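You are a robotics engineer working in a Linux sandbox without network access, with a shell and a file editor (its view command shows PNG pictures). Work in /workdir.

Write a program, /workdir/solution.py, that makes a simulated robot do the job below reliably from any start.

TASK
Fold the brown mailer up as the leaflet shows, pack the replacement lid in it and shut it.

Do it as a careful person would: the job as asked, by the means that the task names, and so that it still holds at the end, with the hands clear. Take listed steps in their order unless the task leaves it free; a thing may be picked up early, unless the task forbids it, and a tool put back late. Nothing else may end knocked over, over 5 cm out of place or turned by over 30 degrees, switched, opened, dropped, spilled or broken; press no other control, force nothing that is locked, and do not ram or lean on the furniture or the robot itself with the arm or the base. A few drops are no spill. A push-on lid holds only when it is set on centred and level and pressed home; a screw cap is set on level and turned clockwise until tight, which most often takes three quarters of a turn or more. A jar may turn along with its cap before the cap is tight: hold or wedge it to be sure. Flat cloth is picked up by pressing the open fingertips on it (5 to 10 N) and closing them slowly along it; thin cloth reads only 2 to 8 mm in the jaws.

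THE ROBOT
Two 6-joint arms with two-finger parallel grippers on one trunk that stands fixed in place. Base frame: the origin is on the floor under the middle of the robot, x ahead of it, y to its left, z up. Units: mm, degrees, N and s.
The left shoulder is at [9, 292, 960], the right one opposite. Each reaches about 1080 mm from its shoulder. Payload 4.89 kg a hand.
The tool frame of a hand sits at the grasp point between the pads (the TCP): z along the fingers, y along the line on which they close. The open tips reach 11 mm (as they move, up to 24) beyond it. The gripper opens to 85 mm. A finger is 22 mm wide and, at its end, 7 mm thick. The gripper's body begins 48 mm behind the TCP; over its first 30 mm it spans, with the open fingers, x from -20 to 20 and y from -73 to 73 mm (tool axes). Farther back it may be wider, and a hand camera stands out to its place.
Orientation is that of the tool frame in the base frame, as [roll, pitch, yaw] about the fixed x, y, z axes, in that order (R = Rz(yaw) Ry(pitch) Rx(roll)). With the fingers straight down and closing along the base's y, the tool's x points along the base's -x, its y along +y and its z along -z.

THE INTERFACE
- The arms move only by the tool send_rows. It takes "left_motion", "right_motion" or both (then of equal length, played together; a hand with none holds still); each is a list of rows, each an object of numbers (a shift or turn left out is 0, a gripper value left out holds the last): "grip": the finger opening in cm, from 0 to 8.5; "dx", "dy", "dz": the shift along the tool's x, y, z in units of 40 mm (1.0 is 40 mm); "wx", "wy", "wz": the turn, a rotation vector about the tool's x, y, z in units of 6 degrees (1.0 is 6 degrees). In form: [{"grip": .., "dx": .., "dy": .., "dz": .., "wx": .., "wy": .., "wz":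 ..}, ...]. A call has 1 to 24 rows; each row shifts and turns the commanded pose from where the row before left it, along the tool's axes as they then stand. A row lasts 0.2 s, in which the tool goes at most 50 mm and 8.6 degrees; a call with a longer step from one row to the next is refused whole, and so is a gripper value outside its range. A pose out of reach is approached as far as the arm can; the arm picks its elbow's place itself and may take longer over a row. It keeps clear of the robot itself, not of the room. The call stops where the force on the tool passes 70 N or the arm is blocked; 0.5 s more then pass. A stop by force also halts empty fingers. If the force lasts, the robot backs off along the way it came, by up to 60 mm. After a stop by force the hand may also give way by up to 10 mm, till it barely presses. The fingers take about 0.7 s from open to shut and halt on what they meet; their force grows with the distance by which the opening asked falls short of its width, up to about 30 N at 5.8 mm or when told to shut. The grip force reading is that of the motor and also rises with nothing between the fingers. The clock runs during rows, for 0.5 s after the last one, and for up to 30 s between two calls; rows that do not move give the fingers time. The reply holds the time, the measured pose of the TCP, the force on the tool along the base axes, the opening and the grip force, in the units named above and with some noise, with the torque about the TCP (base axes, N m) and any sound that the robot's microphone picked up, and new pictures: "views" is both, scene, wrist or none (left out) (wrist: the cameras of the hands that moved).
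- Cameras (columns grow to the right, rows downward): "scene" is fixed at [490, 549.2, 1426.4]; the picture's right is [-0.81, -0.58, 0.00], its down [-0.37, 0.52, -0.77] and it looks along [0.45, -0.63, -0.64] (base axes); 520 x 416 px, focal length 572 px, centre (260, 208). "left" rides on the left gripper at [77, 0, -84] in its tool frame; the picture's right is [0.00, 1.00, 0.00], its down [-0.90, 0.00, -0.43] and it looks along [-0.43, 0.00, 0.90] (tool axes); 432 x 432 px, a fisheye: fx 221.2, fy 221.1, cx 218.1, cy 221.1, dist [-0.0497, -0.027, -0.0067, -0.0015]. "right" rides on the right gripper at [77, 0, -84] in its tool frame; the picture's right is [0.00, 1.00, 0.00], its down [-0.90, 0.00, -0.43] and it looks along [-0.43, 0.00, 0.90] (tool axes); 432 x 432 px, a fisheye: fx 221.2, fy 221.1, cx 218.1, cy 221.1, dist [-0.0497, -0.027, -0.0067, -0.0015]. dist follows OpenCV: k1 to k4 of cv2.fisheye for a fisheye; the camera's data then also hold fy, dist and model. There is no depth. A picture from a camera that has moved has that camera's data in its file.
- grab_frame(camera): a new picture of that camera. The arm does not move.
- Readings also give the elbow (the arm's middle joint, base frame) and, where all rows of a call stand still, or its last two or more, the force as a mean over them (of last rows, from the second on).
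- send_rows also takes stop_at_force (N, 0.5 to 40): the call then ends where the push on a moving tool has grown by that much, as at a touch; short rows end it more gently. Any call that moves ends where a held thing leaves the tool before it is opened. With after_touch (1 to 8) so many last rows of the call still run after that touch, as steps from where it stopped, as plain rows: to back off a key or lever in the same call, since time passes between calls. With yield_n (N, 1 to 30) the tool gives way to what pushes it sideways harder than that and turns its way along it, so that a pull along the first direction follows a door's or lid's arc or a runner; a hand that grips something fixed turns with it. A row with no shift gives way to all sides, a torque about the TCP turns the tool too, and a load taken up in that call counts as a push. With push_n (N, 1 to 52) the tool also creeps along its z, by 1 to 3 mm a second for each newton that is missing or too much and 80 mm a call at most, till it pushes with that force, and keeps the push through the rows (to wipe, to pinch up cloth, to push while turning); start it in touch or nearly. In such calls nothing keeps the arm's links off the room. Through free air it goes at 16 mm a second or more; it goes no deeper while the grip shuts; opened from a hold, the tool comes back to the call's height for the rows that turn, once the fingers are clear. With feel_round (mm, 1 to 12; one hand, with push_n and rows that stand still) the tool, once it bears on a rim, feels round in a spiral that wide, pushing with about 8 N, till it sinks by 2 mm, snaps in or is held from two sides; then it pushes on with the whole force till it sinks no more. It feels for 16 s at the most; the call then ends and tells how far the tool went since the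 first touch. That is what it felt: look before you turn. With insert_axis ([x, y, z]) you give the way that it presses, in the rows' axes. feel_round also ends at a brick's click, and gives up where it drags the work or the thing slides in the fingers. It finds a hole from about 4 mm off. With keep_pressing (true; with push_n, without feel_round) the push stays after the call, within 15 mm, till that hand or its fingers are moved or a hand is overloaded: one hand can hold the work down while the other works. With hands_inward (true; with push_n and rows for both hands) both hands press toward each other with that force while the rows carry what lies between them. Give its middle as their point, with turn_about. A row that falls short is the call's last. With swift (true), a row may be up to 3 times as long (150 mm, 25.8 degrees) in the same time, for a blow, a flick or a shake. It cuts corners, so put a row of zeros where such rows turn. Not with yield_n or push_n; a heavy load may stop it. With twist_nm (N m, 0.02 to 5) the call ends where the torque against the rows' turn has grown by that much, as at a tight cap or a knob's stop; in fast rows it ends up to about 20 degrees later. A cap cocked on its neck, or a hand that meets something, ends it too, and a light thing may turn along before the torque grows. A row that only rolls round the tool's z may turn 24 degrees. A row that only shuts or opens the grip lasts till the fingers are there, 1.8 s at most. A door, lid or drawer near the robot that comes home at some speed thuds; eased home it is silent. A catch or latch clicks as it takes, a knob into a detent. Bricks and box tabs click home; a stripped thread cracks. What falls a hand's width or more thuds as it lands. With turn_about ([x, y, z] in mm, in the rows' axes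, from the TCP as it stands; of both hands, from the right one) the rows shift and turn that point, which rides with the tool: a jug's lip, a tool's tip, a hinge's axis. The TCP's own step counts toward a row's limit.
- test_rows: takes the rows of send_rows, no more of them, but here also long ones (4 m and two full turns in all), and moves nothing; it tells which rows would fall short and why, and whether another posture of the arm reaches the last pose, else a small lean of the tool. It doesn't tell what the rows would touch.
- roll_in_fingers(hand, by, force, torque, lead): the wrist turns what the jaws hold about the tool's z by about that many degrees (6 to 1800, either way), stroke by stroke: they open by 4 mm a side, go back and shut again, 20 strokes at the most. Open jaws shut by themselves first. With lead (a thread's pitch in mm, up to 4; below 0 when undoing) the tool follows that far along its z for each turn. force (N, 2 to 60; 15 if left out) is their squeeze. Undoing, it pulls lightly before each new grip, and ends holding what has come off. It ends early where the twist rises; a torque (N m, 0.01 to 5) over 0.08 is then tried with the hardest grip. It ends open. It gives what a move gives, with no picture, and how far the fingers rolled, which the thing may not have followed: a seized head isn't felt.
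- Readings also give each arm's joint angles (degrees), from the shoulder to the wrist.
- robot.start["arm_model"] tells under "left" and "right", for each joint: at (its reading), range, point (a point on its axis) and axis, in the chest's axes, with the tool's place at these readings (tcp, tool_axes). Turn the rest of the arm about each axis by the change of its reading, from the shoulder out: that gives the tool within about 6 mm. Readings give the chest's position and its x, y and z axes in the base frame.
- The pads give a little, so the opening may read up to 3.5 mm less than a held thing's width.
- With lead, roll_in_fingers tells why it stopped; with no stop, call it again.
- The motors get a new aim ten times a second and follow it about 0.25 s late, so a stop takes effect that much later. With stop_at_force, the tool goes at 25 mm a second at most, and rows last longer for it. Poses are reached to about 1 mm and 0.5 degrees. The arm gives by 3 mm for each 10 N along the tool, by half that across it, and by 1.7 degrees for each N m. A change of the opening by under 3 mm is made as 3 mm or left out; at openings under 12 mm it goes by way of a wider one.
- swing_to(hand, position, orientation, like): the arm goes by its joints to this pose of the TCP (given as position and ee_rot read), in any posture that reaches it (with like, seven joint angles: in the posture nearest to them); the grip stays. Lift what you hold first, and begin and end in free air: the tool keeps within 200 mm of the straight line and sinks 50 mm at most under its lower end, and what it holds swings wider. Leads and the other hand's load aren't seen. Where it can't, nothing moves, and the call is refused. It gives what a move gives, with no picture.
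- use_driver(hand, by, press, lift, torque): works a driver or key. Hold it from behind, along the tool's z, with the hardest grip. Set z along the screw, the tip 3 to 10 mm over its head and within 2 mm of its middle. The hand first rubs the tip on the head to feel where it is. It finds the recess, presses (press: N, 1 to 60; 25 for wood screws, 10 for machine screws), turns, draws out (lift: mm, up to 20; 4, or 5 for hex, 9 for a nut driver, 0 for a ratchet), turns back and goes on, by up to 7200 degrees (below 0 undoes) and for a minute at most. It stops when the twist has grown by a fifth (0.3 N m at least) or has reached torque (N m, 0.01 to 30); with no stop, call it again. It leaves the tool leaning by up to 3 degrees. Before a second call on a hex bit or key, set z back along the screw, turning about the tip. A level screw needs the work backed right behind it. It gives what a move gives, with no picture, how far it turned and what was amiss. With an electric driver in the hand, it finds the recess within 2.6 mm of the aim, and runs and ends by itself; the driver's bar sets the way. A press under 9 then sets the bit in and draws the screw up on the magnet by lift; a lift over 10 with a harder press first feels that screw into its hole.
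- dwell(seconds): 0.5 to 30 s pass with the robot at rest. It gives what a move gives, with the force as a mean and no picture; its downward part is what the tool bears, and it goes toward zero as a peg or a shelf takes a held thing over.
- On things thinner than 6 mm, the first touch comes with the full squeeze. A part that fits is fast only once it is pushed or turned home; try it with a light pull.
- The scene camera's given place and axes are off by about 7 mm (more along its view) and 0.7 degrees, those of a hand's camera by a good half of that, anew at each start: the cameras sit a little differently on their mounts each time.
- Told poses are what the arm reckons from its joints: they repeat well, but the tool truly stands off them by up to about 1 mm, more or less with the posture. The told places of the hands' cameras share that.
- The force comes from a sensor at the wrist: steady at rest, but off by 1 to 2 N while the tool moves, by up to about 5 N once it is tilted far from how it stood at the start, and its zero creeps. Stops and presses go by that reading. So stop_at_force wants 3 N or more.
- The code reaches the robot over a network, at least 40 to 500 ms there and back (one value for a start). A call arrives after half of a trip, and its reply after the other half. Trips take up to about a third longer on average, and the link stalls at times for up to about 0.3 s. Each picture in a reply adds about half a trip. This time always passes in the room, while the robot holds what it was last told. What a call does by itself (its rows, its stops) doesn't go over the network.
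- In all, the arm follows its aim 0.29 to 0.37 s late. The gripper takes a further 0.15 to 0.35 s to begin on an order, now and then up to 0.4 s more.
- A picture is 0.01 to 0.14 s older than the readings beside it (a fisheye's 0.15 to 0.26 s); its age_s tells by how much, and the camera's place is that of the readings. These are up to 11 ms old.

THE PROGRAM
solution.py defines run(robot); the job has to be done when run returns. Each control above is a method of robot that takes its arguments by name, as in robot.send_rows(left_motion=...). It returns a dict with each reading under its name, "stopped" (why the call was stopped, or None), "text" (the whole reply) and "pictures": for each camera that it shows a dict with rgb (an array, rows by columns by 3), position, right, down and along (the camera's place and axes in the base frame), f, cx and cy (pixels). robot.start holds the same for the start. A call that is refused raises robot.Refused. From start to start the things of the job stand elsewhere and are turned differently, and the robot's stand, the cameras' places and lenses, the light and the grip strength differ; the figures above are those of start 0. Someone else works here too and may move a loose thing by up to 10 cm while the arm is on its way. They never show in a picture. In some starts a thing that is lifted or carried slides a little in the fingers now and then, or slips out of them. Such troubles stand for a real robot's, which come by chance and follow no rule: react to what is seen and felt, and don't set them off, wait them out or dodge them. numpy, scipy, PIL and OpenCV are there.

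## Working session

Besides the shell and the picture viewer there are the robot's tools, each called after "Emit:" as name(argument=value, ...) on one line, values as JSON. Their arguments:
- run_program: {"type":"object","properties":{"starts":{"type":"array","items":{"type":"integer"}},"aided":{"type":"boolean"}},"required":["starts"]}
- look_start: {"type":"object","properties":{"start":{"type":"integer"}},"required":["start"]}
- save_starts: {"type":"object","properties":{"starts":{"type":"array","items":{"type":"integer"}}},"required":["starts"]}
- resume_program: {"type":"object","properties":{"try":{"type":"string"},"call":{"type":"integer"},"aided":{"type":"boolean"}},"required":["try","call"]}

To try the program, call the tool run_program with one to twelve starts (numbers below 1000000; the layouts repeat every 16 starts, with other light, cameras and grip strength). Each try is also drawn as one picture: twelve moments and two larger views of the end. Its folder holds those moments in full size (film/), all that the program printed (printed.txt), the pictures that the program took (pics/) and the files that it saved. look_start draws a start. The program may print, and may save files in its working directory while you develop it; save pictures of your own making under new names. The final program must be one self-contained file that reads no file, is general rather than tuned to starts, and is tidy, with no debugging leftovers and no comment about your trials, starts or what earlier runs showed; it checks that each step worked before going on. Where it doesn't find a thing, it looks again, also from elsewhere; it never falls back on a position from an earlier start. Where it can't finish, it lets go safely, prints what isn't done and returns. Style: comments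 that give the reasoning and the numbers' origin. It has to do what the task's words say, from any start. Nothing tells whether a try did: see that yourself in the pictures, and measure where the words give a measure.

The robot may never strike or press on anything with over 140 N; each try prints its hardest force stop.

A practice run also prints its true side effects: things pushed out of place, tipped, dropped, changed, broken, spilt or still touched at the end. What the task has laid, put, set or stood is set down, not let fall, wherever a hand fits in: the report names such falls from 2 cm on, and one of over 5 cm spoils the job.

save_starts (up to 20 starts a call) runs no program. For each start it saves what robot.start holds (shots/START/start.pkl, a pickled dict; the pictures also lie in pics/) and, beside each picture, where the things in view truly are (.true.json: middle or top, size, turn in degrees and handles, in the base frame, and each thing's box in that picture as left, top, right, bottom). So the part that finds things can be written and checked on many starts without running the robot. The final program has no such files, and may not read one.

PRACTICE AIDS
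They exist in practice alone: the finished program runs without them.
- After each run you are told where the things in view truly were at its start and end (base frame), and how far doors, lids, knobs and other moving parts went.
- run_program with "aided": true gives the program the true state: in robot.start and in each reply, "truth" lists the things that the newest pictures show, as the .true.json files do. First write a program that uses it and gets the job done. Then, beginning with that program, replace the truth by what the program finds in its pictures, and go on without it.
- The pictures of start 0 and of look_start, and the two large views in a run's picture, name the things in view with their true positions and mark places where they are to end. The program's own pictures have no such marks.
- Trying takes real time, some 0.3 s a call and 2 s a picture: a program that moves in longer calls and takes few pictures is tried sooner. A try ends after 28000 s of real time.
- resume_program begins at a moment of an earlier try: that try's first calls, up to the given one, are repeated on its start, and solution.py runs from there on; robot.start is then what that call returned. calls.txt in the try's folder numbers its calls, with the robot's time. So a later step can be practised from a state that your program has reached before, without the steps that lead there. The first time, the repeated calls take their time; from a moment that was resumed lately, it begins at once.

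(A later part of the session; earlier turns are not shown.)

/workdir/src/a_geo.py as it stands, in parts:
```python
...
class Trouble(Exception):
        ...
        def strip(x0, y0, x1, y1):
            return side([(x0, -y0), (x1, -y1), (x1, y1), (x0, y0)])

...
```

Emit:
run_program(starts=[24,25,26,29,30,31], aided=true)

```text
start 24: the program ran to its end; ended at 518 s after 265 calls; force stops 0; side effects: none; picture: runs/065_start24/film.png
truly, at the start (base frame, mm): brown mailer middle [469.0, 646.0, 741.0], turned -37.0 degrees; replacement lid middle [594.0, 353.0, 756.0], turned 47.0 degrees; brown mailer inside top [471.0, 649.0, 743.0], turned -37.0 degrees; brown mailer left inner wall middle [320.0, 759.0, 741.0], turned to 0.0 degrees (shut 90.0, open 0.0); brown mailer left wall top middle [345.0, 739.0, 741.0], turned to 0.0 degrees (shut 90.0, open 0.0); brown mailer left outer wall middle [371.0, 720.0, 741.0], turned to -0.0 degrees (shut 90.0, open 0.0); brown mailer left back ear middle [428.0, 783.0, 741.0], turned to 0.0 degrees (shut 90.0, open 0.0); brown mailer left front ear middle [326.0, 648.0, 741.0], turned to -0.0 degrees (shut 90.0, open 0.0); brown mailer left lid wing middle [489.0, 844.0, 741.0], turned to 0.0 degrees (shut 90.0, open 0.0); brown mailer back wall middle [520.0, 715.0, 741.0], turned to -0.0 degrees (shut 90.0, open 0.0); brown mailer front wall middle [417.0, 578.0, 741.0], turned to 0.0 degrees (shut 90.0, open 0.0); brown mailer lid middle [571.0, 781.0, 741.0], turned to -0.0 degrees (shut 90.0, open 0.0); brown mailer tuck flap middle [619.0, 845.0, 741.0], turned to -0.0 degrees (shut 90.0, open 0.0); brown mailer right outer wall middle [566.0, 572.0, 741.0], turned to -0.0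 degrees (shut 90.0, open 0.0); brown mailer right back ear middle [611.0, 644.0, 741.0], turned to 0.0 degrees (shut 90.0, open 0.0); brown mailer right front ear middle [510.0, 510.0, 741.0], turned to -0.0 degrees (shut 90.0, open 0.0)
truly, at the end (base frame, mm): brown mailer middle [570.0, 527.0, 741.0], turned -21.0 degrees; replacement lid middle [904.0, 374.0, 756.0], turned 47.0 degrees; brown mailer inside top [572.0, 531.0, 743.0], turned -21.0 degrees; brown mailer front wall middle [541.0, 447.0, 742.0], turned to 0.0 degrees (shut 90.0, open 0.0); brown mailer right front ear middle [648.0, 408.0, 742.0], turned to 0.0 degrees (shut 90.0, open 0.0); brown mailer right outer wall middle [685.0, 484.0, 742.0], turned to 0.0 degrees (shut 90.0, open 0.0); brown mailer right wall top middle [715.0, 472.0, 742.0], turned to 0.0 degrees (shut 90.0, open 0.0); brown mailer back wall middle [601.0, 607.0, 741.0], turned to -0.0 degrees (shut 90.0, open 0.0); brown mailer right back ear middle [708.0, 565.0, 742.0], turned to 0.0 degrees (shut 90.0, open 0.0); brown mailer right inner wall middle [745.0, 461.0, 742.0], turned to 0.0 degrees (shut 90.0, open 0.0); brown mailer left front ear middle [433.0, 488.0, 742.0], turned to 0.0 degrees (shut 90.0, open 0.0); brown mailer left outer wall middle [456.0, 570.0, 742.0], turned to 0.0 degrees (shut 90.0, open 0.0); brown mailer left back ear middle [493.0, 646.0, 741.0], turned to -0.0 degrees (shut 90.0, open 0.0); brown mailer left wall top middle [425.0, 581.0, 742.0], turned to 0.0 degrees (shut 90.0, open 0.0); brown mailer lid middle [630.0, 686.0, 742.0], turned to 0.0 degrees (shut 90.0, open 0.0); brown mailer right lid wing middle [727.0, 650.0, 742.0], turned to 0.0 degrees (shut 90.0, open 0.0)
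truly, parts that move: brown mailer left inner wall turns from 90 (shut) to 0 (open) degrees: 0 at the start, 0 to 0 on the way, 0 at the end; brown mailer left wall top turns from 90 (shut) to 0 (open) degrees: 0 at the start, 0 to 0 on the way, 0 at the end; brown mailer left outer wall turns from 90 (shut) to 0 (open) degrees: -0 at the start, -0 to -0 on the way, 0 at the end; brown mailer left back ear turns from 90 (shut) to 0 (open) degrees: 0 at the start, 0 to 0 on the way, -0 at the end; brown mailer left front ear turns from 90 (shut) to 0 (open) degrees: -0 at the start, -0 to -0 on the way, 0 at the end; brown mailer left lid wing turns from 90 (shut) to 0 (open) degrees: 0 at the start, 0 to 0 on the way, -0 at the end; brown mailer back wall turns from 90 (shut) to 0 (open) degrees: -0 at the start, -0 to -0 on the way, -0 at the end; brown mailer front wall turns from 90 (shut) to 0 (open) degrees: 0 at the start, 0 to 0 on the way, 0 at the end

start 25: the program ran to its end; ended at 1444 s after 767 calls; force stops 0; side effects: none; picture: runs/065_start25/film.png
truly, at the start (base frame, mm): brown mailer middle [456.0, 560.0, 741.0], turned -55.0 degrees; replacement lid middle [681.0, 388.0, 756.0], turned -156.0 degrees; brown mailer inside top [459.0, 562.0, 743.0], turned -55.0 degrees; brown mailer back wall middle [526.0, 609.0, 741.0], turned to -0.0 degrees (shut 90.0, open 0.0); brown mailer lid middle [595.0, 657.0, 741.0], turned to -0.0 degrees (shut 90.0, open 0.0); brown mailer left back ear middle [459.0, 702.0, 741.0], turned to 0.0 degrees (shut 90.0, open 0.0); brown mailer right back ear middle [590.0, 514.0, 741.0], turned to 0.0 degrees (shut 90.0, open 0.0); brown mailer left lid wing middle [537.0, 742.0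, 741.0], turned to 0.0 degrees (shut 90.0, open 0.0); brown mailer left outer wall middle [386.0, 661.0, 741.0], turned to -0.0 degrees (shut 90.0, open 0.0); brown mailer right lid wing middle [655.0, 573.0, 741.0], turned to 0.0 degrees (shut 90.0, open 0.0); brown mailer right outer wall middle [526.0, 460.0, 741.0], turned to -0.0 degrees (shut 90.0, open 0.0); brown mailer front wall middle [386.0, 511.0, 741.0], turned to 0.0 degrees (shut 90.0, open 0.0); brown mailer left wall top middle [367.0, 687.0, 741.0], turned to 0.0 degrees (shut 90.0, open 0.0); brown mailer tuck flap middle [661.0, 703.0, 741.0], turned to -0.0 degrees (shut 90.0, open 0.0); brown mailer right wall top middle [544.0, 433.0, 741.0], turned to 0.0 degrees (shut 90.0, open 0.0); brown mailer left front ear middle [321.0, 606.0, 741.0], turned to -0.0 degrees (shut 90.0, open 0.0)
truly, at the end (base frame, mm): brown mailer middle [552.0, 413.0, 741.0], turned -42.0 degrees; replacement lid middle [586.0, 354.0, 772.0], turned 175.0 degrees; brown mailer inside top [555.0, 416.0, 743.0], turned -42.0 degrees; brown mailer tuck flap middle [578.0, 442.0, 920.0], turned to 66.8 degrees (shut 90.0, open 0.0); brown mailer left lid wing middle [518.0, 495.0, 856.0], turned to 96.2 degrees (shut 90.0, open 0.0); brown mailer lid middle [592.0, 458.0, 854.0], turned to -2.1 degrees (shut 90.0, open 0.0); brown mailer left wall top middle [485.0, 473.0, 799.0], turned to 92.7 degrees (shut 90.0, open 0.0); brown mailer left outer wall middle [483.0, 476.0, 771.0], turned to 89.5 degrees (shut 90.0, open 0.0); brown mailer right lid wing middle [639.0, 388.0, 856.0], turned to 91.6 degrees (shut 90.0, open 0.0); brown mailer back wall middle [590.0, 456.0, 771.0], turned to 89.5 degrees (shut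 90.0, open 0.0); brown mailer front wall middle [515.0, 371.0, 770.0], turned to 89.7 degrees (shut 90.0, open 0.0); brown mailer right wall top middle [620.0, 353.0, 799.0], turned to 94.5 degrees (shut 90.0, open 0.0); brown mailer right inner wall middle [617.0, 356.0, 770.0], turned to 84.8 degrees (shut 90.0, open 0.0); brown mailer right outer wall middle [622.0, 351.0, 771.0], turned to 89.5 degrees (shut 90.0, open 0.0)
truly, parts that move: brown mailer back wall turns from 90 (shut) to 0 (open) degrees: -0 at the start, -0 to 150.1 on the way, 89.5 at the end; brown mailer lid turns from 90 (shut) to 0 (open) degrees: -0 at the start, -61.7 to 10.7 on the way, -2.1 at the end; brown mailer left back ear turns from 90 (shut) to 0 (open) degrees: 0 at the start, -41.5 to 155.4 on the way, 89.5 at the end; brown mailer right back ear turns from 90 (shut) to 0 (open) degrees: 0 at the start, -41.5 to 151.7 on the way, 89.5 at the end; brown mailer left lid wing turns from 90 (shut) to 0 (open) degrees: 0 at the start, 0 to 161.9 on the way, 96.2 at the end; brown mailer left outer wall turns from 90 (shut) to 0 (open) degrees: -0 at the start, -0 to 90.4 on the way, 89.5 at the end; brown mailer right lid wing turns from 90 (shut) to 0 (open) degrees: 0 at the start, 0 to 157.4 on the way, 91.6 at the end; brown mailer right outer wall turns from 90 (shut) to 0 (open) degrees: -0 at the start, -0 to 90.4 on the way, 89.5 at the end
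While packing the replacement lid: the left hand cannot reach its place.

start 26: the program ran to its end; ended at 1079 s after 480 calls; force stops 0; side effects: none; picture: runs/065_start26/film.png
truly, at the start (base frame, mm): brown mailer middle [732.0, -92.0, 741.0], turned -67.0 degrees; replacement lid middle [686.0, -339.0, 756.0], turned 31.0 degrees; brown mailer inside top [735.0, -91.0, 743.0], turned -67.0 degrees; brown mailer right front ear middle [699.0, -231.0, 741.0], turned to -0.0 degrees (shut 90.0, open 0.0); brown mailer left inner wall middle [659.0, 80.0, 741.0], turned to 0.0 degrees (shut 90.0, open 0.0); brown mailer left front ear middle [610.0, -19.0, 741.0], turned to -0.0 degrees (shut 90.0, open 0.0); brown mailer left wall top middle [672.0, 51.0, 741.0], turned to 0.0 degrees (shut 90.0, open 0.0); brown mailer left outer wall middle [684.0, 21.0, 741.0], turned to -0.0 degrees (shut 90.0, open 0.0); brown mailer right inner wall middle [804.0, -264.0, 741.0], turned to 0.0 degrees (shut 90.0, open 0.0); brown mailer right wall top middle [792.0, -235.0, 741.0], turned to 0.0 degrees (shut 90.0, open 0.0); brown mailer right outer wall middle [779.0, -205.0, 741.0], turned to -0.0 degrees (shut 90.0, open 0.0); brown mailer front wall middle [653.0, -125.0, 741.0], turned to 0.0 degrees (shut 90.0, open 0.0); brown mailer left back ear middle [765.0, 46.0, 741.0], turned to 0.0 degrees (shut 90.0, open 0.0); brown mailer right back ear middle [854.0, -165.0, 741.0], turned to 0.0 degrees (shut 90.0, open 0.0); brown mailer left lid wing middle [849.0, 69.0, 741.0], turned to 0.0 degrees (shut 90.0, open 0.0); brown mailer back wall middle [811.0, -59.0, 741.0], turned to -0.0 degrees (shut 90.0, open 0.0)
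truly, at the end (base frame, mm): brown mailer middle [612.0, 282.0, 741.0], turned -98.0 degrees; replacement lid middle [686.0, -339.0, 756.0], turned 31.0 degrees; brown mailer inside top [616.0, 281.0, 743.0], turned -98.0 degrees; brown mailer left inner wall middle [634.0, 436.0, 811.0], turned to 0.0 degrees (shut 90.0, open 0.0); brown mailer left wall top middle [631.0, 415.0, 787.0], turned to 0.1 degrees (shut 90.0, open 0.0); brown mailer left front ear middle [593.0, 378.0, 770.0], turned to 84.4 degrees (shut 90.0, open 0.0); brown mailer left outer wall middle [628.0, 393.0, 763.0], turned to 48.3 degrees (shut 90.0, open 0.0); brown mailer left lid wing middle [741.0, 368.0, 838.0], turned to 0.0 degrees (shut 90.0, open 0.0); brown mailer left back ear middle [671.0, 364.0, 778.0], turned to 91.2 degrees (shut 90.0, open 0.0); brown mailer front wall middle [555.0, 290.0, 770.0], turned to 87.7 degrees (shut 90.0, open 0.0); brown mailer tuck flap middle [771.0, 259.0, 904.0], turned to 3.9 degrees (shut 90.0, open 0.0); brown mailer lid middle [726.0, 266.0, 838.0], turned to -8.5 degrees (shut 90.0, open 0.0); brown mailer back wall middle [682.0, 272.0, 767.0], turned to 62.7 degrees (shut 90.0, open 0.0)
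truly, parts that move: brown mailer right front ear turns from 90 (shut) to 0 (open) degrees: -0 at the start, -41 to 153.6 on the way, 89 at the end; brown mailer left inner wall turns from 90 (shut) to 0 (open) degrees: 0 at the start, 0 to 0 on the way, 0 at the end; brown mailer left front ear turns from 90 (shut) to 0 (open) degrees: -0 at the start, -41 to 144.1 on the way, 84.4 at the end; brown mailer left wall top turns from 90 (shut) to 0 (open) degrees: 0 at the start, 0 to 0.1 on the way, 0.1 at the end; brown mailer left outer wall turns from 90 (shut) to 0 (open) degrees: -0 at the start, -0 to 87 on the way, 48.3 at the end; brown mailer right inner wall turns from 90 (shut) to 0 (open) degrees: 0 at the start, 0 to 1.2 on the way, 0.9 at the end; brown mailer right wall top turns from 90 (shut) to 0 (open) degrees: 0 at the start, -0.1 to 3.8 on the way, 0.8 at the end; brown mailer right outer wall turns from 90 (shut) to 0 (open) degrees: -0 at the start, -5 to 85.6 on the way, 43.5 at the end
While raising a side wall: the box is not seen as it should be.

start 29: the program ran to its end; ended at 1555 s after 769 calls; force stops 0; side effects: none; picture: runs/065_start29/film.png
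truly, at the start (base frame, mm): brown mailer middle [536.0, 573.0, 741.0], turned -68.0 degrees; replacement lid middle [761.0, 360.0, 756.0], turned -129.0 degrees; brown mailer inside top [540.0, 574.0, 743.0], turned -68.0 degrees; brown mailer front wall middle [457.0, 541.0, 741.0], turned to 0.0 degrees (shut 90.0, open 0.0); brown mailer right front ear middle [501.0, 435.0, 741.0], turned to -0.0 degrees (shut 90.0, open 0.0); brown mailer left front ear middle [415.0, 647.0, 741.0], turned to -0.0 degrees (shut 90.0, open 0.0); brown mailer right outer wall middle [582.0, 459.0, 741.0], turned to -0.0 degrees (shut 90.0, open 0.0); brown mailer right wall top middle [594.0, 429.0, 741.0], turned to 0.0 degrees (shut 90.0, open 0.0); brown mailer left outer wall middle [490.0, 686.0, 741.0], turned to -0.0 degrees (shut 90.0, open 0.0); brown mailer right inner wall middle [606.0, 399.0, 741.0], turned to 0.0 degrees (shut 90.0, open 0.0); brown mailer left wall top middle [478.0, 716.0, 741.0], turned to 0.0 degrees (shut 90.0, open 0.0); brown mailer back wall middle [616.0, 605.0, 741.0], turned to -0.0 degrees (shut 90.0, open 0.0); brown mailer right back ear middle [657.0, 498.0, 741.0], turned to 0.0 degrees (shut 90.0, open 0.0); brown mailer left inner wall middle [466.0, 746.0, 741.0], turned to 0.0 degrees (shut 90.0, open 0.0); brown mailer left back ear middle [571.0, 711.0, 741.0], turned to 0.0 degrees (shut 90.0, open 0.0); brown mailer lid middle [693.0, 636.0, 741.0], turned to -0.0 degrees (shut 90.0, open 0.0)
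truly, at the end (base frame, mm): brown mailer middle [551.0, 421.0, 741.0], turned -42.0 degrees; replacement lid middle [605.0, 382.0, 768.0], turned -143.0 degrees; brown mailer inside top [554.0, 424.0, 743.0], turned -42.0 degrees; brown mailer left lid wing middle [514.0, 500.0, 854.0], turned to 96.1 degrees (shut 90.0, open 0.0); brown mailer tuck flap middle [570.0, 442.0, 918.0], turned to 66.9 degrees (shut 90.0, open 0.0); brown mailer lid middle [588.0, 462.0, 854.0], turned to 3.6 degrees (shut 90.0, open 0.0); brown mailer left wall top middle [484.0, 482.0, 799.0], turned to 92.9 degrees (shut 90.0, open 0.0); brown mailer left outer wall middle [482.0, 484.0, 771.0], turned to 89.5 degrees (shut 90.0, open 0.0); brown mailer right lid wing middle [634.0, 391.0, 854.0], turned to 89.4 degrees (shut 90.0, open 0.0); brown mailer back wall middle [589.0, 464.0, 771.0], turned to 89.2 degrees (shut 90.0, open 0.0); brown mailer front wall middle [513.0, 379.0, 770.0], turned to 89.0 degrees (shut 90.0, open 0.0); brown mailer right wall top middle [618.0, 361.0, 799.0], turned to 93.7 degrees (shut 90.0, open 0.0); brown mailer right inner wall middle [615.0, 363.0, 771.0], turned to 85.6 degrees (shut 90.0, open 0.0); brown mailer right outer wall middle [621.0, 359.0, 771.0], turned to 89.5 degrees (shut 90.0, open 0.0)
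truly, parts that move: brown mailer front wall turns from 90 (shut) to 0 (open) degrees: 0 at the start, 0 to 153.4 on the way, 89 at the end; brown mailer right front ear turns from 90 (shut) to 0 (open) degrees: -0 at the start, -53.6 to 147.9 on the way, 89.5 at the end; brown mailer left front ear turns from 90 (shut) to 0 (open) degrees: -0 at the start, -53.6 to 149.7 on the way, 89.5 at the end; brown mailer right outer wall turns from 90 (shut) to 0 (open) degrees: -0 at the start, -0 to 90.4 on the way, 89.5 at the end; brown mailer right wall top turns from 90 (shut) to 0 (open) degrees: 0 at the start, 0 to 99.3 on the way, 93.7 at the end; brown mailer left outer wall turns from 90 (shut) to 0 (open) degrees: -0 at the start, -0 to 90.5 on the way, 89.5 at the end; brown mailer right inner wall turns from 90 (shut) to 0 (open) degrees: 0 at the start, 0 to 109.9 on the way, 85.6 at the end; brown mailer left wall top turns from 90 (shut) to 0 (open) degrees: 0 at the start, 0 to 99.5 on the way, 92.9 at the end
While packing the replacement lid: the left hand cannot reach its place.

start 30: the program ran to its end; ended at 110 s after 84 calls; force stops 0; side effects: none; picture: runs/065_start30/film.png
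truly, at the start (base frame, mm): brown mailer middle [506.0, 572.0, 741.0], turned -87.0 degrees; replacement lid middle [593.0, 388.0, 756.0], turned -73.0 degrees; brown mailer inside top [510.0, 572.0, 743.0], turned -87.0 degrees; brown mailer front wall middle [421.0, 567.0, 741.0], turned to 0.0 degrees (shut 90.0, open 0.0); brown mailer left front ear middle [416.0, 682.0, 741.0], turned to -0.0 degrees (shut 90.0, open 0.0); brown mailer left outer wall middle [499.0, 694.0, 741.0], turned to -0.0 degrees (shut 90.0, open 0.0); brown mailer back wall middle [592.0, 577.0, 741.0], turned to -0.0 degrees (shut 90.0, open 0.0); brown mailer left wall top middle [498.0, 727.0, 741.0], turned to 0.0 degrees (shut 90.0, open 0.0); brown mailer right front ear middle [428.0, 453.0, 741.0], turned to -0.0 degrees (shut 90.0, open 0.0); brown mailer left back ear middle [584.0, 691.0, 741.0], turned to 0.0 degrees (shut 90.0, open 0.0); brown mailer right outer wall middle [513.0, 450.0, 741.0], turned to -0.0 degrees (shut 90.0, open 0.0); brown mailer left inner wall middle [496.0, 758.0, 741.0], turned to 0.0 degrees (shut 90.0, open 0.0); brown mailer right wall top middle [515.0, 417.0, 741.0], turned to 0.0 degrees (shut 90.0, open 0.0); brown mailer right back ear middle [596.0, 462.0, 741.0], turned to 0.0 degrees (shut 90.0, open 0.0); brown mailer lid middle [675.0, 581.0, 741.0], turned to -0.0 degrees (shut 90.0, open 0.0); brown mailer right inner wall middle [516.0, 386.0, 741.0], turned to 0.0 degrees (shut 90.0, open 0.0)
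truly, at the end (base frame, mm): brown mailer middle [506.0, 572.0, 741.0], turned -87.0 degrees; replacement lid middle [593.0, 388.0, 756.0], turned -73.0 degrees; brown mailer inside top [510.0, 572.0, 743.0], turned -87.0 degrees; brown mailer lid middle [675.0, 581.0, 741.0], turned to -0.0 degrees (shut 90.0, open 0.0); brown mailer back wall middle [592.0, 577.0, 741.0], turned to -0.0 degrees (shut 90.0, open 0.0); brown mailer left lid wing middle [671.0, 684.0, 741.0], turned to 0.0 degrees (shut 90.0, open 0.0); brown mailer left back ear middle [584.0, 691.0, 741.0], turned to 0.0 degrees (shut 90.0, open 0.0); brown mailer tuck flap middle [755.0, 586.0, 741.0], turned to -0.0 degrees (shut 90.0, open 0.0); brown mailer right lid wing middle [682.0, 478.0, 741.0], turned to 0.0 degrees (shut 90.0, open 0.0); brown mailer right back ear middle [596.0, 462.0, 741.0], turned to 0.0 degrees (shut 90.0, open 0.0); brown mailer left outer wall middle [499.0, 694.0, 741.0], turned to -0.0 degrees (shut 90.0, open 0.0); brown mailer left wall top middle [498.0, 727.0, 741.0], turned to 0.0 degrees (shut 90.0, open 0.0); brown mailer right outer wall middle [513.0, 450.0, 741.0], turned to -0.0 degrees (shut 90.0, open 0.0); brown mailer left inner wall middle [496.0, 758.0, 741.0], turned to 0.0 degrees (shut 90.0, open 0.0); brown mailer right wall top middle [515.0, 417.0, 741.0], turned to 0.0 degrees (shut 90.0, open 0.0); brown mailer front wall middle [421.0, 567.0, 741.0], turned to 0.0 degrees (shut 90.0, open 0.0)
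truly, parts that move: brown mailer front wall turns from 90 (shut) to 0 (open) degrees: 0 at the start, 0 to 0 on the way, 0 at the end; brown mailer left front ear turns from 90 (shut) to 0 (open) degrees: -0 at the start, -0 to -0 on the way, -0 at the end; brown mailer left outer wall turns from 90 (shut) to 0 (open) degrees: -0 at the start, -0 to -0 on the way, -0 at the end; brown mailer back wall turns from 90 (shut) to 0 (open) degrees: -0 at the start, -0 to -0 on the way, -0 at the end; brown mailer left wall top turns from 90 (shut) to 0 (open) degrees: 0 at the start, 0 to 0 on the way, 0 at the end; brown mailer right front ear turns from 90 (shut) to 0 (open) degrees: -0 at the start, -0 to -0 on the way, -0 at the end; brown mailer left back ear turns from 90 (shut) to 0 (open) degrees: 0 at the start, 0 to 0 on the way, 0 at the end; brown mailer right outer wall turns from 90 (shut) to 0 (open) degrees: -0 at the start, -0 to -0 on the way, -0 at the end

start 31: the program ran to its end; ended at 1775 s after 851 calls; force stops 0; side effects: none; picture: runs/065_start31/film.png
truly, at the start (base frame, mm): brown mailer middle [756.0, -9.0, 741.0], turned -133.0 degrees; replacement lid middle [749.0, -206.0, 756.0], turned 152.0 degrees; brown mailer inside top [759.0, -12.0, 743.0], turned -133.0 degrees; brown mailer left front ear middle [773.0, 132.0, 741.0], turned to -0.0 degrees (shut 90.0, open 0.0); brown mailer right inner wall middle [629.0, -146.0, 741.0], turned to 0.0 degrees (shut 90.0, open 0.0); brown mailer right back ear middle [740.0, -151.0, 741.0], turned to 0.0 degrees (shut 90.0, open 0.0); brown mailer right lid wing middle [811.0, -201.0, 741.0], turned to 0.0 degrees (shut 90.0, open 0.0); brown mailer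 right wall top middle [651.0, -123.0, 741.0], turned to 0.0 degrees (shut 90.0, open 0.0); brown mailer front wall middle [694.0, 49.0, 741.0], turned to 0.0 degrees (shut 90.0, open 0.0); brown mailer right outer wall middle [673.0, -99.0, 741.0], turned to -0.0 degrees (shut 90.0, open 0.0); brown mailer left wall top middle [861.0, 104.0, 741.0], turned to 0.0 degrees (shut 90.0, open 0.0); brown mailer left outer wall middle [839.0, 81.0, 741.0], turned to -0.0 degrees (shut 90.0, open 0.0); brown mailer left inner wall middle [883.0, 128.0, 741.0], turned to 0.0 degrees (shut 90.0, open 0.0); brown mailer right front ear middle [616.0, -36.0, 741.0], turned to -0.0 degrees (shut 90.0, open 0.0); brown mailer lid middle [880.0, -125.0, 741.0], turned to -0.0 degrees (shut 90.0, open 0.0); brown mailer back wall middle [819.0, -68.0, 741.0], turned to -0.0 degrees (shut 90.0, open 0.0)
truly, at the end (base frame, mm): brown mailer left wall top middle [667.0, 331.0, 799.0], turned to 93.3 degrees (shut 90.0, open 0.0); brown mailer left outer wall middle [667.0, 334.0, 771.0], turned to 89.5 degrees (shut 90.0, open 0.0); brown mailer left inner wall middle [667.0, 327.0, 771.0], turned to 86.0 degrees (shut 90.0, open 0.0); brown mailer left lid wing middle [668.0, 320.0, 776.0], turned to 95.7 degrees (shut 90.0, open 0.0); brown mailer lid middle [668.0, 241.0, 797.0], turned to 91.4 degrees (shut 90.0, open 0.0); brown mailer front wall middle [610.0, 241.0, 770.0], turned to 89.4 degrees (shut 90.0, open 0.0)
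truly, parts that move: brown mailer left front ear turns from 90 (shut) to 0 (open) degrees: -0 at the start, -41.1 to 149.7 on the way, 89.5 at the end; brown mailer right inner wall turns from 90 (shut) to 0 (open) degrees: 0 at the start, 0 to 108.4 on the way, 89.5 at the end; brown mailer right back ear turns from 90 (shut) to 0 (open) degrees: 0 at the start, -46.4 to 158.3 on the way, 89.5 at the end; brown mailer right lid wing turns from 90 (shut) to 0 (open) degrees: 0 at the start, 0 to 162.8 on the way, 97 at the end; brown mailer right wall top turns from 90 (shut) to 0 (open) degrees: 0 at the start, 0 to 98.8 on the way, 89.8 at the end; brown mailer front wall turns from 90 (shut) to 0 (open) degrees: 0 at the start, 0 to 150.1 on the way, 89.4 at the end; brown mailer right outer wall turns from 90 (shut) to 0 (open) degrees: -0 at the start, -0 to 90.4 on the way, 89.5 at the end; brown mailer left wall top turns from 90 (shut) to 0 (open) degrees: 0 at the start, -0.1 to 99.4 on the way, 93.3 at the end
```

```bash
cd /workdir; cat > brief <<'E'
#!/bin/bash
# brief N: compact logs of last N runs
for d in $(ls -d /workdir/runs/*/ | tail -${1:-1}); do echo $d; grep -v 'click, click$' $d/log.txt | python3 -c "
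import sys,re
o='';
for l in sys.stdin:
    l=l.strip()
    if 'push from' in l: o+=' p'+re.sub(r' +',' ',l.split('from ')[1]); continue
    if ' DONE ' in l:
        p=l.split('|'); o+=' #'+p[0].split()[0][1:]+'/'+p[0].split()[2]+':'+p[-1].rstrip()+(' m'+p[1].split()[1] if float(p[1].split()[1])<.86 else '')+';'; continue
    o+=' {'+l[:170]+'}'
print(o)"; done
E
chmod +x brief; ./brief 6
```

```text
/workdir/runs/065_start24/
 {#15 survey 1.31 0.86 [ 2.4 -1.3 -3.9  0.1 -0.2 -0.1]} {#21 item 1.58} {find_item off [11.7  2.3 13. ] at [ 6.8 55.4]} {measure_item True off [ 2.4  0.5 -7. ]} {#37 item gripped 58.9} {#39 item carried True} {#50 item 1.35} {find_item off [  3.4  -2.  -27. ] at [216.6 280.5]} p[-287.4 158.1 7.9] p[-133.9 149.4 24.5] p[-133.5 150. 24.4] p[-133.1 150.2 24.4] p[-133.8 150.2 24.4] p[-133.5 150.2 24.4] p[-133. 150.2 24.4] p[-133.5 150.1 24.4] p[-133.6 150.3 24.4] p[-133.3 150.1 24.4] p[-133.4 150.2 24.4] p[-133.3 150.1 24.4] p[-133.4 150.2 24.4] p[-133.5 150.3 24.4] p[-132.9 150.2 24.4] p[-133.7 150.1 24.4] p[-133.9 150.1 24.4] p[-133.5 150.2 24.4] p[-133.7 150.2 24.4] p[-134. 150.2 24.4] p[-133.5 150.2 24.4] p[-133.4 150.1 24.4] {TROUBLE the blank could not be slid to the edge of the table} {#265 trouble: off [ 1.1 -2. ] -0.2 |  | l F[1 0 0] w0.0 r F[ 0 -1  0] w85.2}
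/workdir/runs/065_start25/
 {#12 survey 1.52 0.86 [ 2.6 -0.2  9.1  0.3 -0.2 -0.1]} {#18 item 1.54} {find_item off [ -2.9   2.7 -24. ] at [ 43.  123.5]} {measure_item True off [-1.5  0.9 -4. ]} {#34 item gripped 58.0} {#36 item carried True} {#47 item 1.15} {find_item off [ -0.6   0.5 -64. ] at [215.8 279.3]} p[-236.6 92.4 -10.3] p[-147.3 64. -11.4] p[-31.2 24.8 -12.7] p[-17.2 -1.2 0.7] p[-4.4 -2.4 -0.7] {#117 survey far 0.91 [-1.8  2.7  0. ] [ 0.8 -1.1  2.5 -0.1  0.3  0.2]} {#121 READY bench [560.4 325.6 740. ] -45.103781996186434} #213/0: back=87(87) lid=-8(-8) flap=4(4) Lbe=-20(-20) Rbe=-21(-20); #249/1: front=90(90) Lfe=-21(-22) Rfe=-21(-22); #291/2: Rfe=91(87) Rbe=91(90) front=82(81) back=77(76); #360/3: Lfe=85(89) Lbe=93(92) front=90(90) back=89(88); #399/4: Lo=51(50); #440/5: Ro=51(50); #500/6: Ro=91(90) Rt=95(88) Ri=85(91) front=88(88) back=88(88); {STOP stopped in row 5 (left hand): the held thing left the tool; the commanded pose is now the measured one} {STOP stopped in row 6 (left hand): the held thing left the tool; the commanded pose is now the measured one} {STOP stopped in row 6 (left hand): the held thing left the tool; the commanded pose is now the measured one} {STOP stopped in row 5 (left hand): the held thing left the tool; the commanded pose is now the measured one} #567/7: Lo=89(90) Lt=94(93) Li=85(86) front=91(89) back=87(89); #613/8: Rw=92(92); #654/9: Lw=102(97); #702/10: lid=-6(-5) flap=52(54); {#705 item 1.29} {find_item off [ -0.    0.6 -64. ] at [214.1 280. ]} {measure_item True off [-2.8  1.8 -4. ]} {#716 item gripped 58.8} {#718 item carried False} {#731 item in box 0.9748396873474121} {#734 item 0.78} {TEXT left hand out of reach, approached as far as the arm can: row 14 (row 14: joint 3 at its end (1 is at the shoulder); short by 11.0 mm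 and 1.0 degrees)} {TEXT left hand out of reach, approached as far as the arm can: row 1 (row 1: joint 3 at its end (1 is at the shoulder); short by 10.0 mm and 0.0 degrees)} {TEXT left hand out of reach, approached as far as the arm can: row 1 (row 1: joint 3 at its end (1 is at the shoulder); short by 9.0 mm and 1.0 degrees)} {TEXT left hand out of reach, approached as far as the arm can: row 1 (row 1: joint 3 at its end (1 is at the shoulder); short by 10.0 mm and 1.0 degrees)} {#742 trouble the left hand cannot reach its place: off [-67.8  18.1] 4.6 | Ri=85 Ro=90 Rt=94 Rw=92 flap=67 lid=-2 | l F[0 0 0] w0.0 r F[0 1 0] w40.4} {TROUBLE the box is not seen as it should be} {#767 trouble: off [-67.8  18.3] 4.6 | Lo=90 Lt=93 Lw=96 Ri=85 Ro=90 Rt=94 Rw=92 back=90 flap=67 front=90 lid=-2 | l F[0 0 0] w0.0 r F[0 0 0] w40.4}
/workdir/runs/065_start26/
 {TEXT left hand out of reach, approached as far as the arm can: row 1 (row 1: joint 3 at its end (1 is at the shoulder); short by 3.0 mm and 1.0 degrees)} {#20 survey 1.36 0.87 [ 1.4 -1.6 -0.1 -0.1 -0.2 -0.1]} {#27 item 1.64} {find_item off [ 14.3  -3.  -11. ] at [576.6  77.5]} p[336.6 105.8 22.8] p[277. 67.4 22.6] p[165. 43.8 4.9] p[19.2 11.3 6.1] p[0.8 9.3 2.9] p[-0.1 -0.7 1.2] {#134 survey far 0.79 [-1.8  1.6  0. ] [-3.1 -6.3 13.2 -0.1 -0.1  0.1]} {#138 READY bench [627.7 246.3 740. ] -89.8708624371619} #229/0: back=88(87) lid=-10(-10) flap=4(4) Lbe=-17(-20) Rbe=-20(-20); #269/1: front=90(89) Lfe=-20(-21) Rfe=-21(-21); #315/2: Rfe=89(91) Rbe=87(38) front=82(81) back=87(88) m0.85; #385/3: Lfe=86(86) Lbe=95(91) front=90(90) back=88(88); #423/4: Lo=49(48); {#463 trouble the box is not seen as it should be: off [ 1.3 -1.3] 0.6 | Lbe=91 Lfe=84 Lo=48 back=63 flap=4 front=88 lid=-8 | l F[0 0 0] w0.0 r F[ 1  0 -1] w0.0} {TROUBLE the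 box is not seen as it should be} {#480 trouble: off [ 1.3 -1.3] 0.6 | Lbe=91 Lfe=84 Lo=48 back=63 flap=4 front=88 lid=-8 | l F[0 1 0] w0.0 r F[1 0 0] w0.0}
/workdir/runs/065_start29/
 {#14 survey 1.48 0.87 [-1.5  1.9 -0.1  0.   0.   0. ]} {#23 item 1.50} {find_item off [ -2.5   6.8 -11. ] at [131. 160.]} {measure_item True off [0.  3.7 9. ]} {#38 item gripped 58.4} {#40 item carried True} {#51 item 1.25} {find_item off [ -4.2  13.9 -12. ] at [226.4 284.3]} p[-184.2 158.5 -22.9] p[-147.8 32.3 -2.8] p[-152.4 31.7 -0.7] p[ 3.9 10.6 -1. ] p[ 3.9 0.9 -0.1] {#128 survey far 0.88 [-1.6  4.   0. ] [-0.  -1.1  0.4  0.1  0.1  0.2]} {#132 READY bench [558.6 328.5 740. ] -44.88937466801161} #215/0: back=87(87) lid=-8(-9) flap=3(4) Lbe=-23(-23) Rbe=-25(-23); #252/1: front=91(91) Lfe=-27(-28) Rfe=-28(-28); #293/2: Rfe=85(88) Rbe=94(92) front=83(83) back=76(76); #356/3: Lfe=87(89) Lbe=91(92) front=92(91) back=88(89); #400/4: Lo=50(50); #438/5: Ro=52(50); {STOP stopped in row 5 (left hand): the held thing left the tool; the commanded pose is now the measured one} #509/6: Ro=90(90) Rt=95(90) Ri=85(89) front=90(90) back=88(88); {STOP stopped in row 5 (left hand): the held thing left the tool; the commanded pose is now the measured one} {STOP stopped in row 5 (left hand): the held thing left the tool; the commanded pose is now the measured one} {STOP stopped in row 7 (left hand): the held thing left the tool; the commanded pose is now the measured one} #570/7: Lo=88(90) Lt=95(93) Li=85(86) front=91(90) back=87(89); #610/8: Rw=98(96); #645/9: Lw=102(96); #694/10: lid=-4(-5) flap=52(55); {#697 item 1.23} {find_item off [ -7.1  13.9 -12. ] at [224.3 288.4]} {measure_item True off [ -1.6   0.4 -12. ]} {#713 item gripped 58.8} {STOP stopped in row 21 (left hand): the held thing left the tool;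 the commanded pose is now the measured one} {#716 item carried False} {#732 item in box 0.5955370664596558} {#735 item 0.76} {TEXT left hand out of reach, approached as far as the arm can: row 14 (row 14: joint 3 at its end (1 is at the shoulder); short by 14.0 mm and 1.0 degrees)} {TEXT left hand out of reach, approached as far as the arm can: row 1 (row 1: joint 3 at its end (1 is at the shoulder); short by 12.0 mm and 1.0 degrees)} {TEXT left hand out of reach, approached as far as the arm can: row 1 (row 1: joint 3 at its end (1 is at the shoulder); short by 11.0 mm and 1.0 degrees)} {TEXT left hand out of reach, approached as far as the arm can: row 1 (row 1: joint 3 at its end (1 is at the shoulder); short by 11.0 mm and 1.0 degrees)} {#746 trouble the left hand cannot reach its place: off [-73.1  28.1] 1.3 | Ri=86 Ro=90 Rt=94 Rw=89 flap=67 lid=4 | l F[ 0  1 -1] w0.0 r F[ 1 -1  1] w40.5} {TROUBLE the box is not seen as it should be} {#769 trouble: off [-73.1  28.4] 1.1 | Li=86 Lo=90 Lt=93 Lw=96 Ri=86 Ro=90 Rt=94 Rw=89 back=89 flap=67 front=89 lid=4 | l F[ 0  0 -1] w0.0 r F[ 0 -1  1] w40.5}
/workdir/runs/065_start30/
 {#17 survey 1.39 0.81 [ 2.  -0.4 10.   0.1 -0.  -0. ]} {#24 item 1.48} {find_item off [ 6.4  2.8 13. ] at [-8.3 63. ]} {measure_item False off [ 6.4  2.8 13. ]} {#39 item 1.49} {find_item off [ 6.3  2.8 13. ] at [-8.6 63. ]} {measure_item False off [ 6.3  2.8 13. ]} {#54 item 1.46} {find_item off [ 6.4  2.8 13. ] at [-8.5 63.3]} {measure_item False off [ 6.4  2.8 13. ]} {#69 item 1.46} {find_item off [ 6.3  2.5 13. ] at [-9.7 63.2]} {measure_item False off [ 6.3  2.5 13. ]} {#81 item 1.49} {find_item off [ 6.6  2.7 13. ] at [-8.9 63. ]} {TROUBLE the replacement lid could not be set aside} {#84 trouble: off [-0.3 -1.4] 0.1 |  | l F[0 0 0] w0.0 r F[0 0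 0] w85.1}
/workdir/runs/065_start31/
 {TEXT left hand out of reach, approached as far as the arm can: row 1 (row 1: joint 3 at its end (1 is at the shoulder); short by 3.0 mm and 0.0 degrees)} {#22 survey 1.37 0.82 [-0.7 -3.8 -0.4  0.2 -0.  -0. ]} {#28 item 1.59} {find_item off [ -8.4  -3.9 -12. ] at [449.7 125.3]} p[257.7 129.7 -42.9] p[171.8 65.7 -42.2] p[177.8 -0.2 -10.9] p[91.3 10.9 0.3] p[22.7 0.6 0.1] p[12.4 -0.4 0.4] {#122 survey far 0.85 [0.1 2.2 0. ] [-0.6 -2.  -2.8  0.2 -0.1 -0.1]} {#126 READY bench [626.1 246.9 740. ] -89.81133545108652} #219/0: back=87(87) lid=-11(-11) flap=3(4) Lbe=-19(-23) Rbe=-23(-23); #257/1: front=90(89) Lfe=-20(-20) Rfe=-20(-20); #310/2: Rfe=84(90) Rbe=99(94) front=82(81) back=76(76); #390/3: Lfe=86(89) Lbe=91(93) front=89(88) back=88(89); #429/4: Lo=48(47); #474/5: Ro=51(50); {STOP stopped in row 6 (right hand): the held thing left the tool; the commanded pose is now the measured one} #537/6: Ro=90(90) Rt=95(93) Ri=85(87) front=88(88) back=88(88); {STOP stopped in row 6 (left hand): the held thing left the tool; the commanded pose is now the measured one} {STOP stopped in row 6 (left hand): the held thing left the tool; the commanded pose is now the measured one} #610/7: Lo=90(90) Lt=95(94) Li=85(86) front=91(89) back=87(89); #648/8: Rw=99(97); #690/9: Lw=98(96); #734/10: lid=-3(-5) flap=51(54); {#737 item 1.60} {find_item off [ -5.9  -4.9 -12. ] at [448.5 122.8]} {measure_item True off [-0.7  2.4  8. ]} {#752 item gripped 58.3} {#755 item carried True} {#771 item in box 1.0} #785/11:; #803/12: lid=44(44) flap=68(66); #851/13: lid=89(91) flap=85(88);
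```

```bash
cd /workdir && wc -l src/*.py dev.py && ls runs | tail -20
```

```text
  139 src/a_geo.py
   99 src/b2_push.py
  146 src/b_motion.py
  234 src/c_vision.py
  860 src/d_job.py
   97 dev.py
 1575 total
057_start0
058_start0
059_start0
060_start1
060_start4
060_start5
061_start0
061_start4
061_start6
061_start7
062_start0
063_start4
064_start2
064_start4
065_start24
065_start25
065_start26
065_start29
065_start30
065_start31
```

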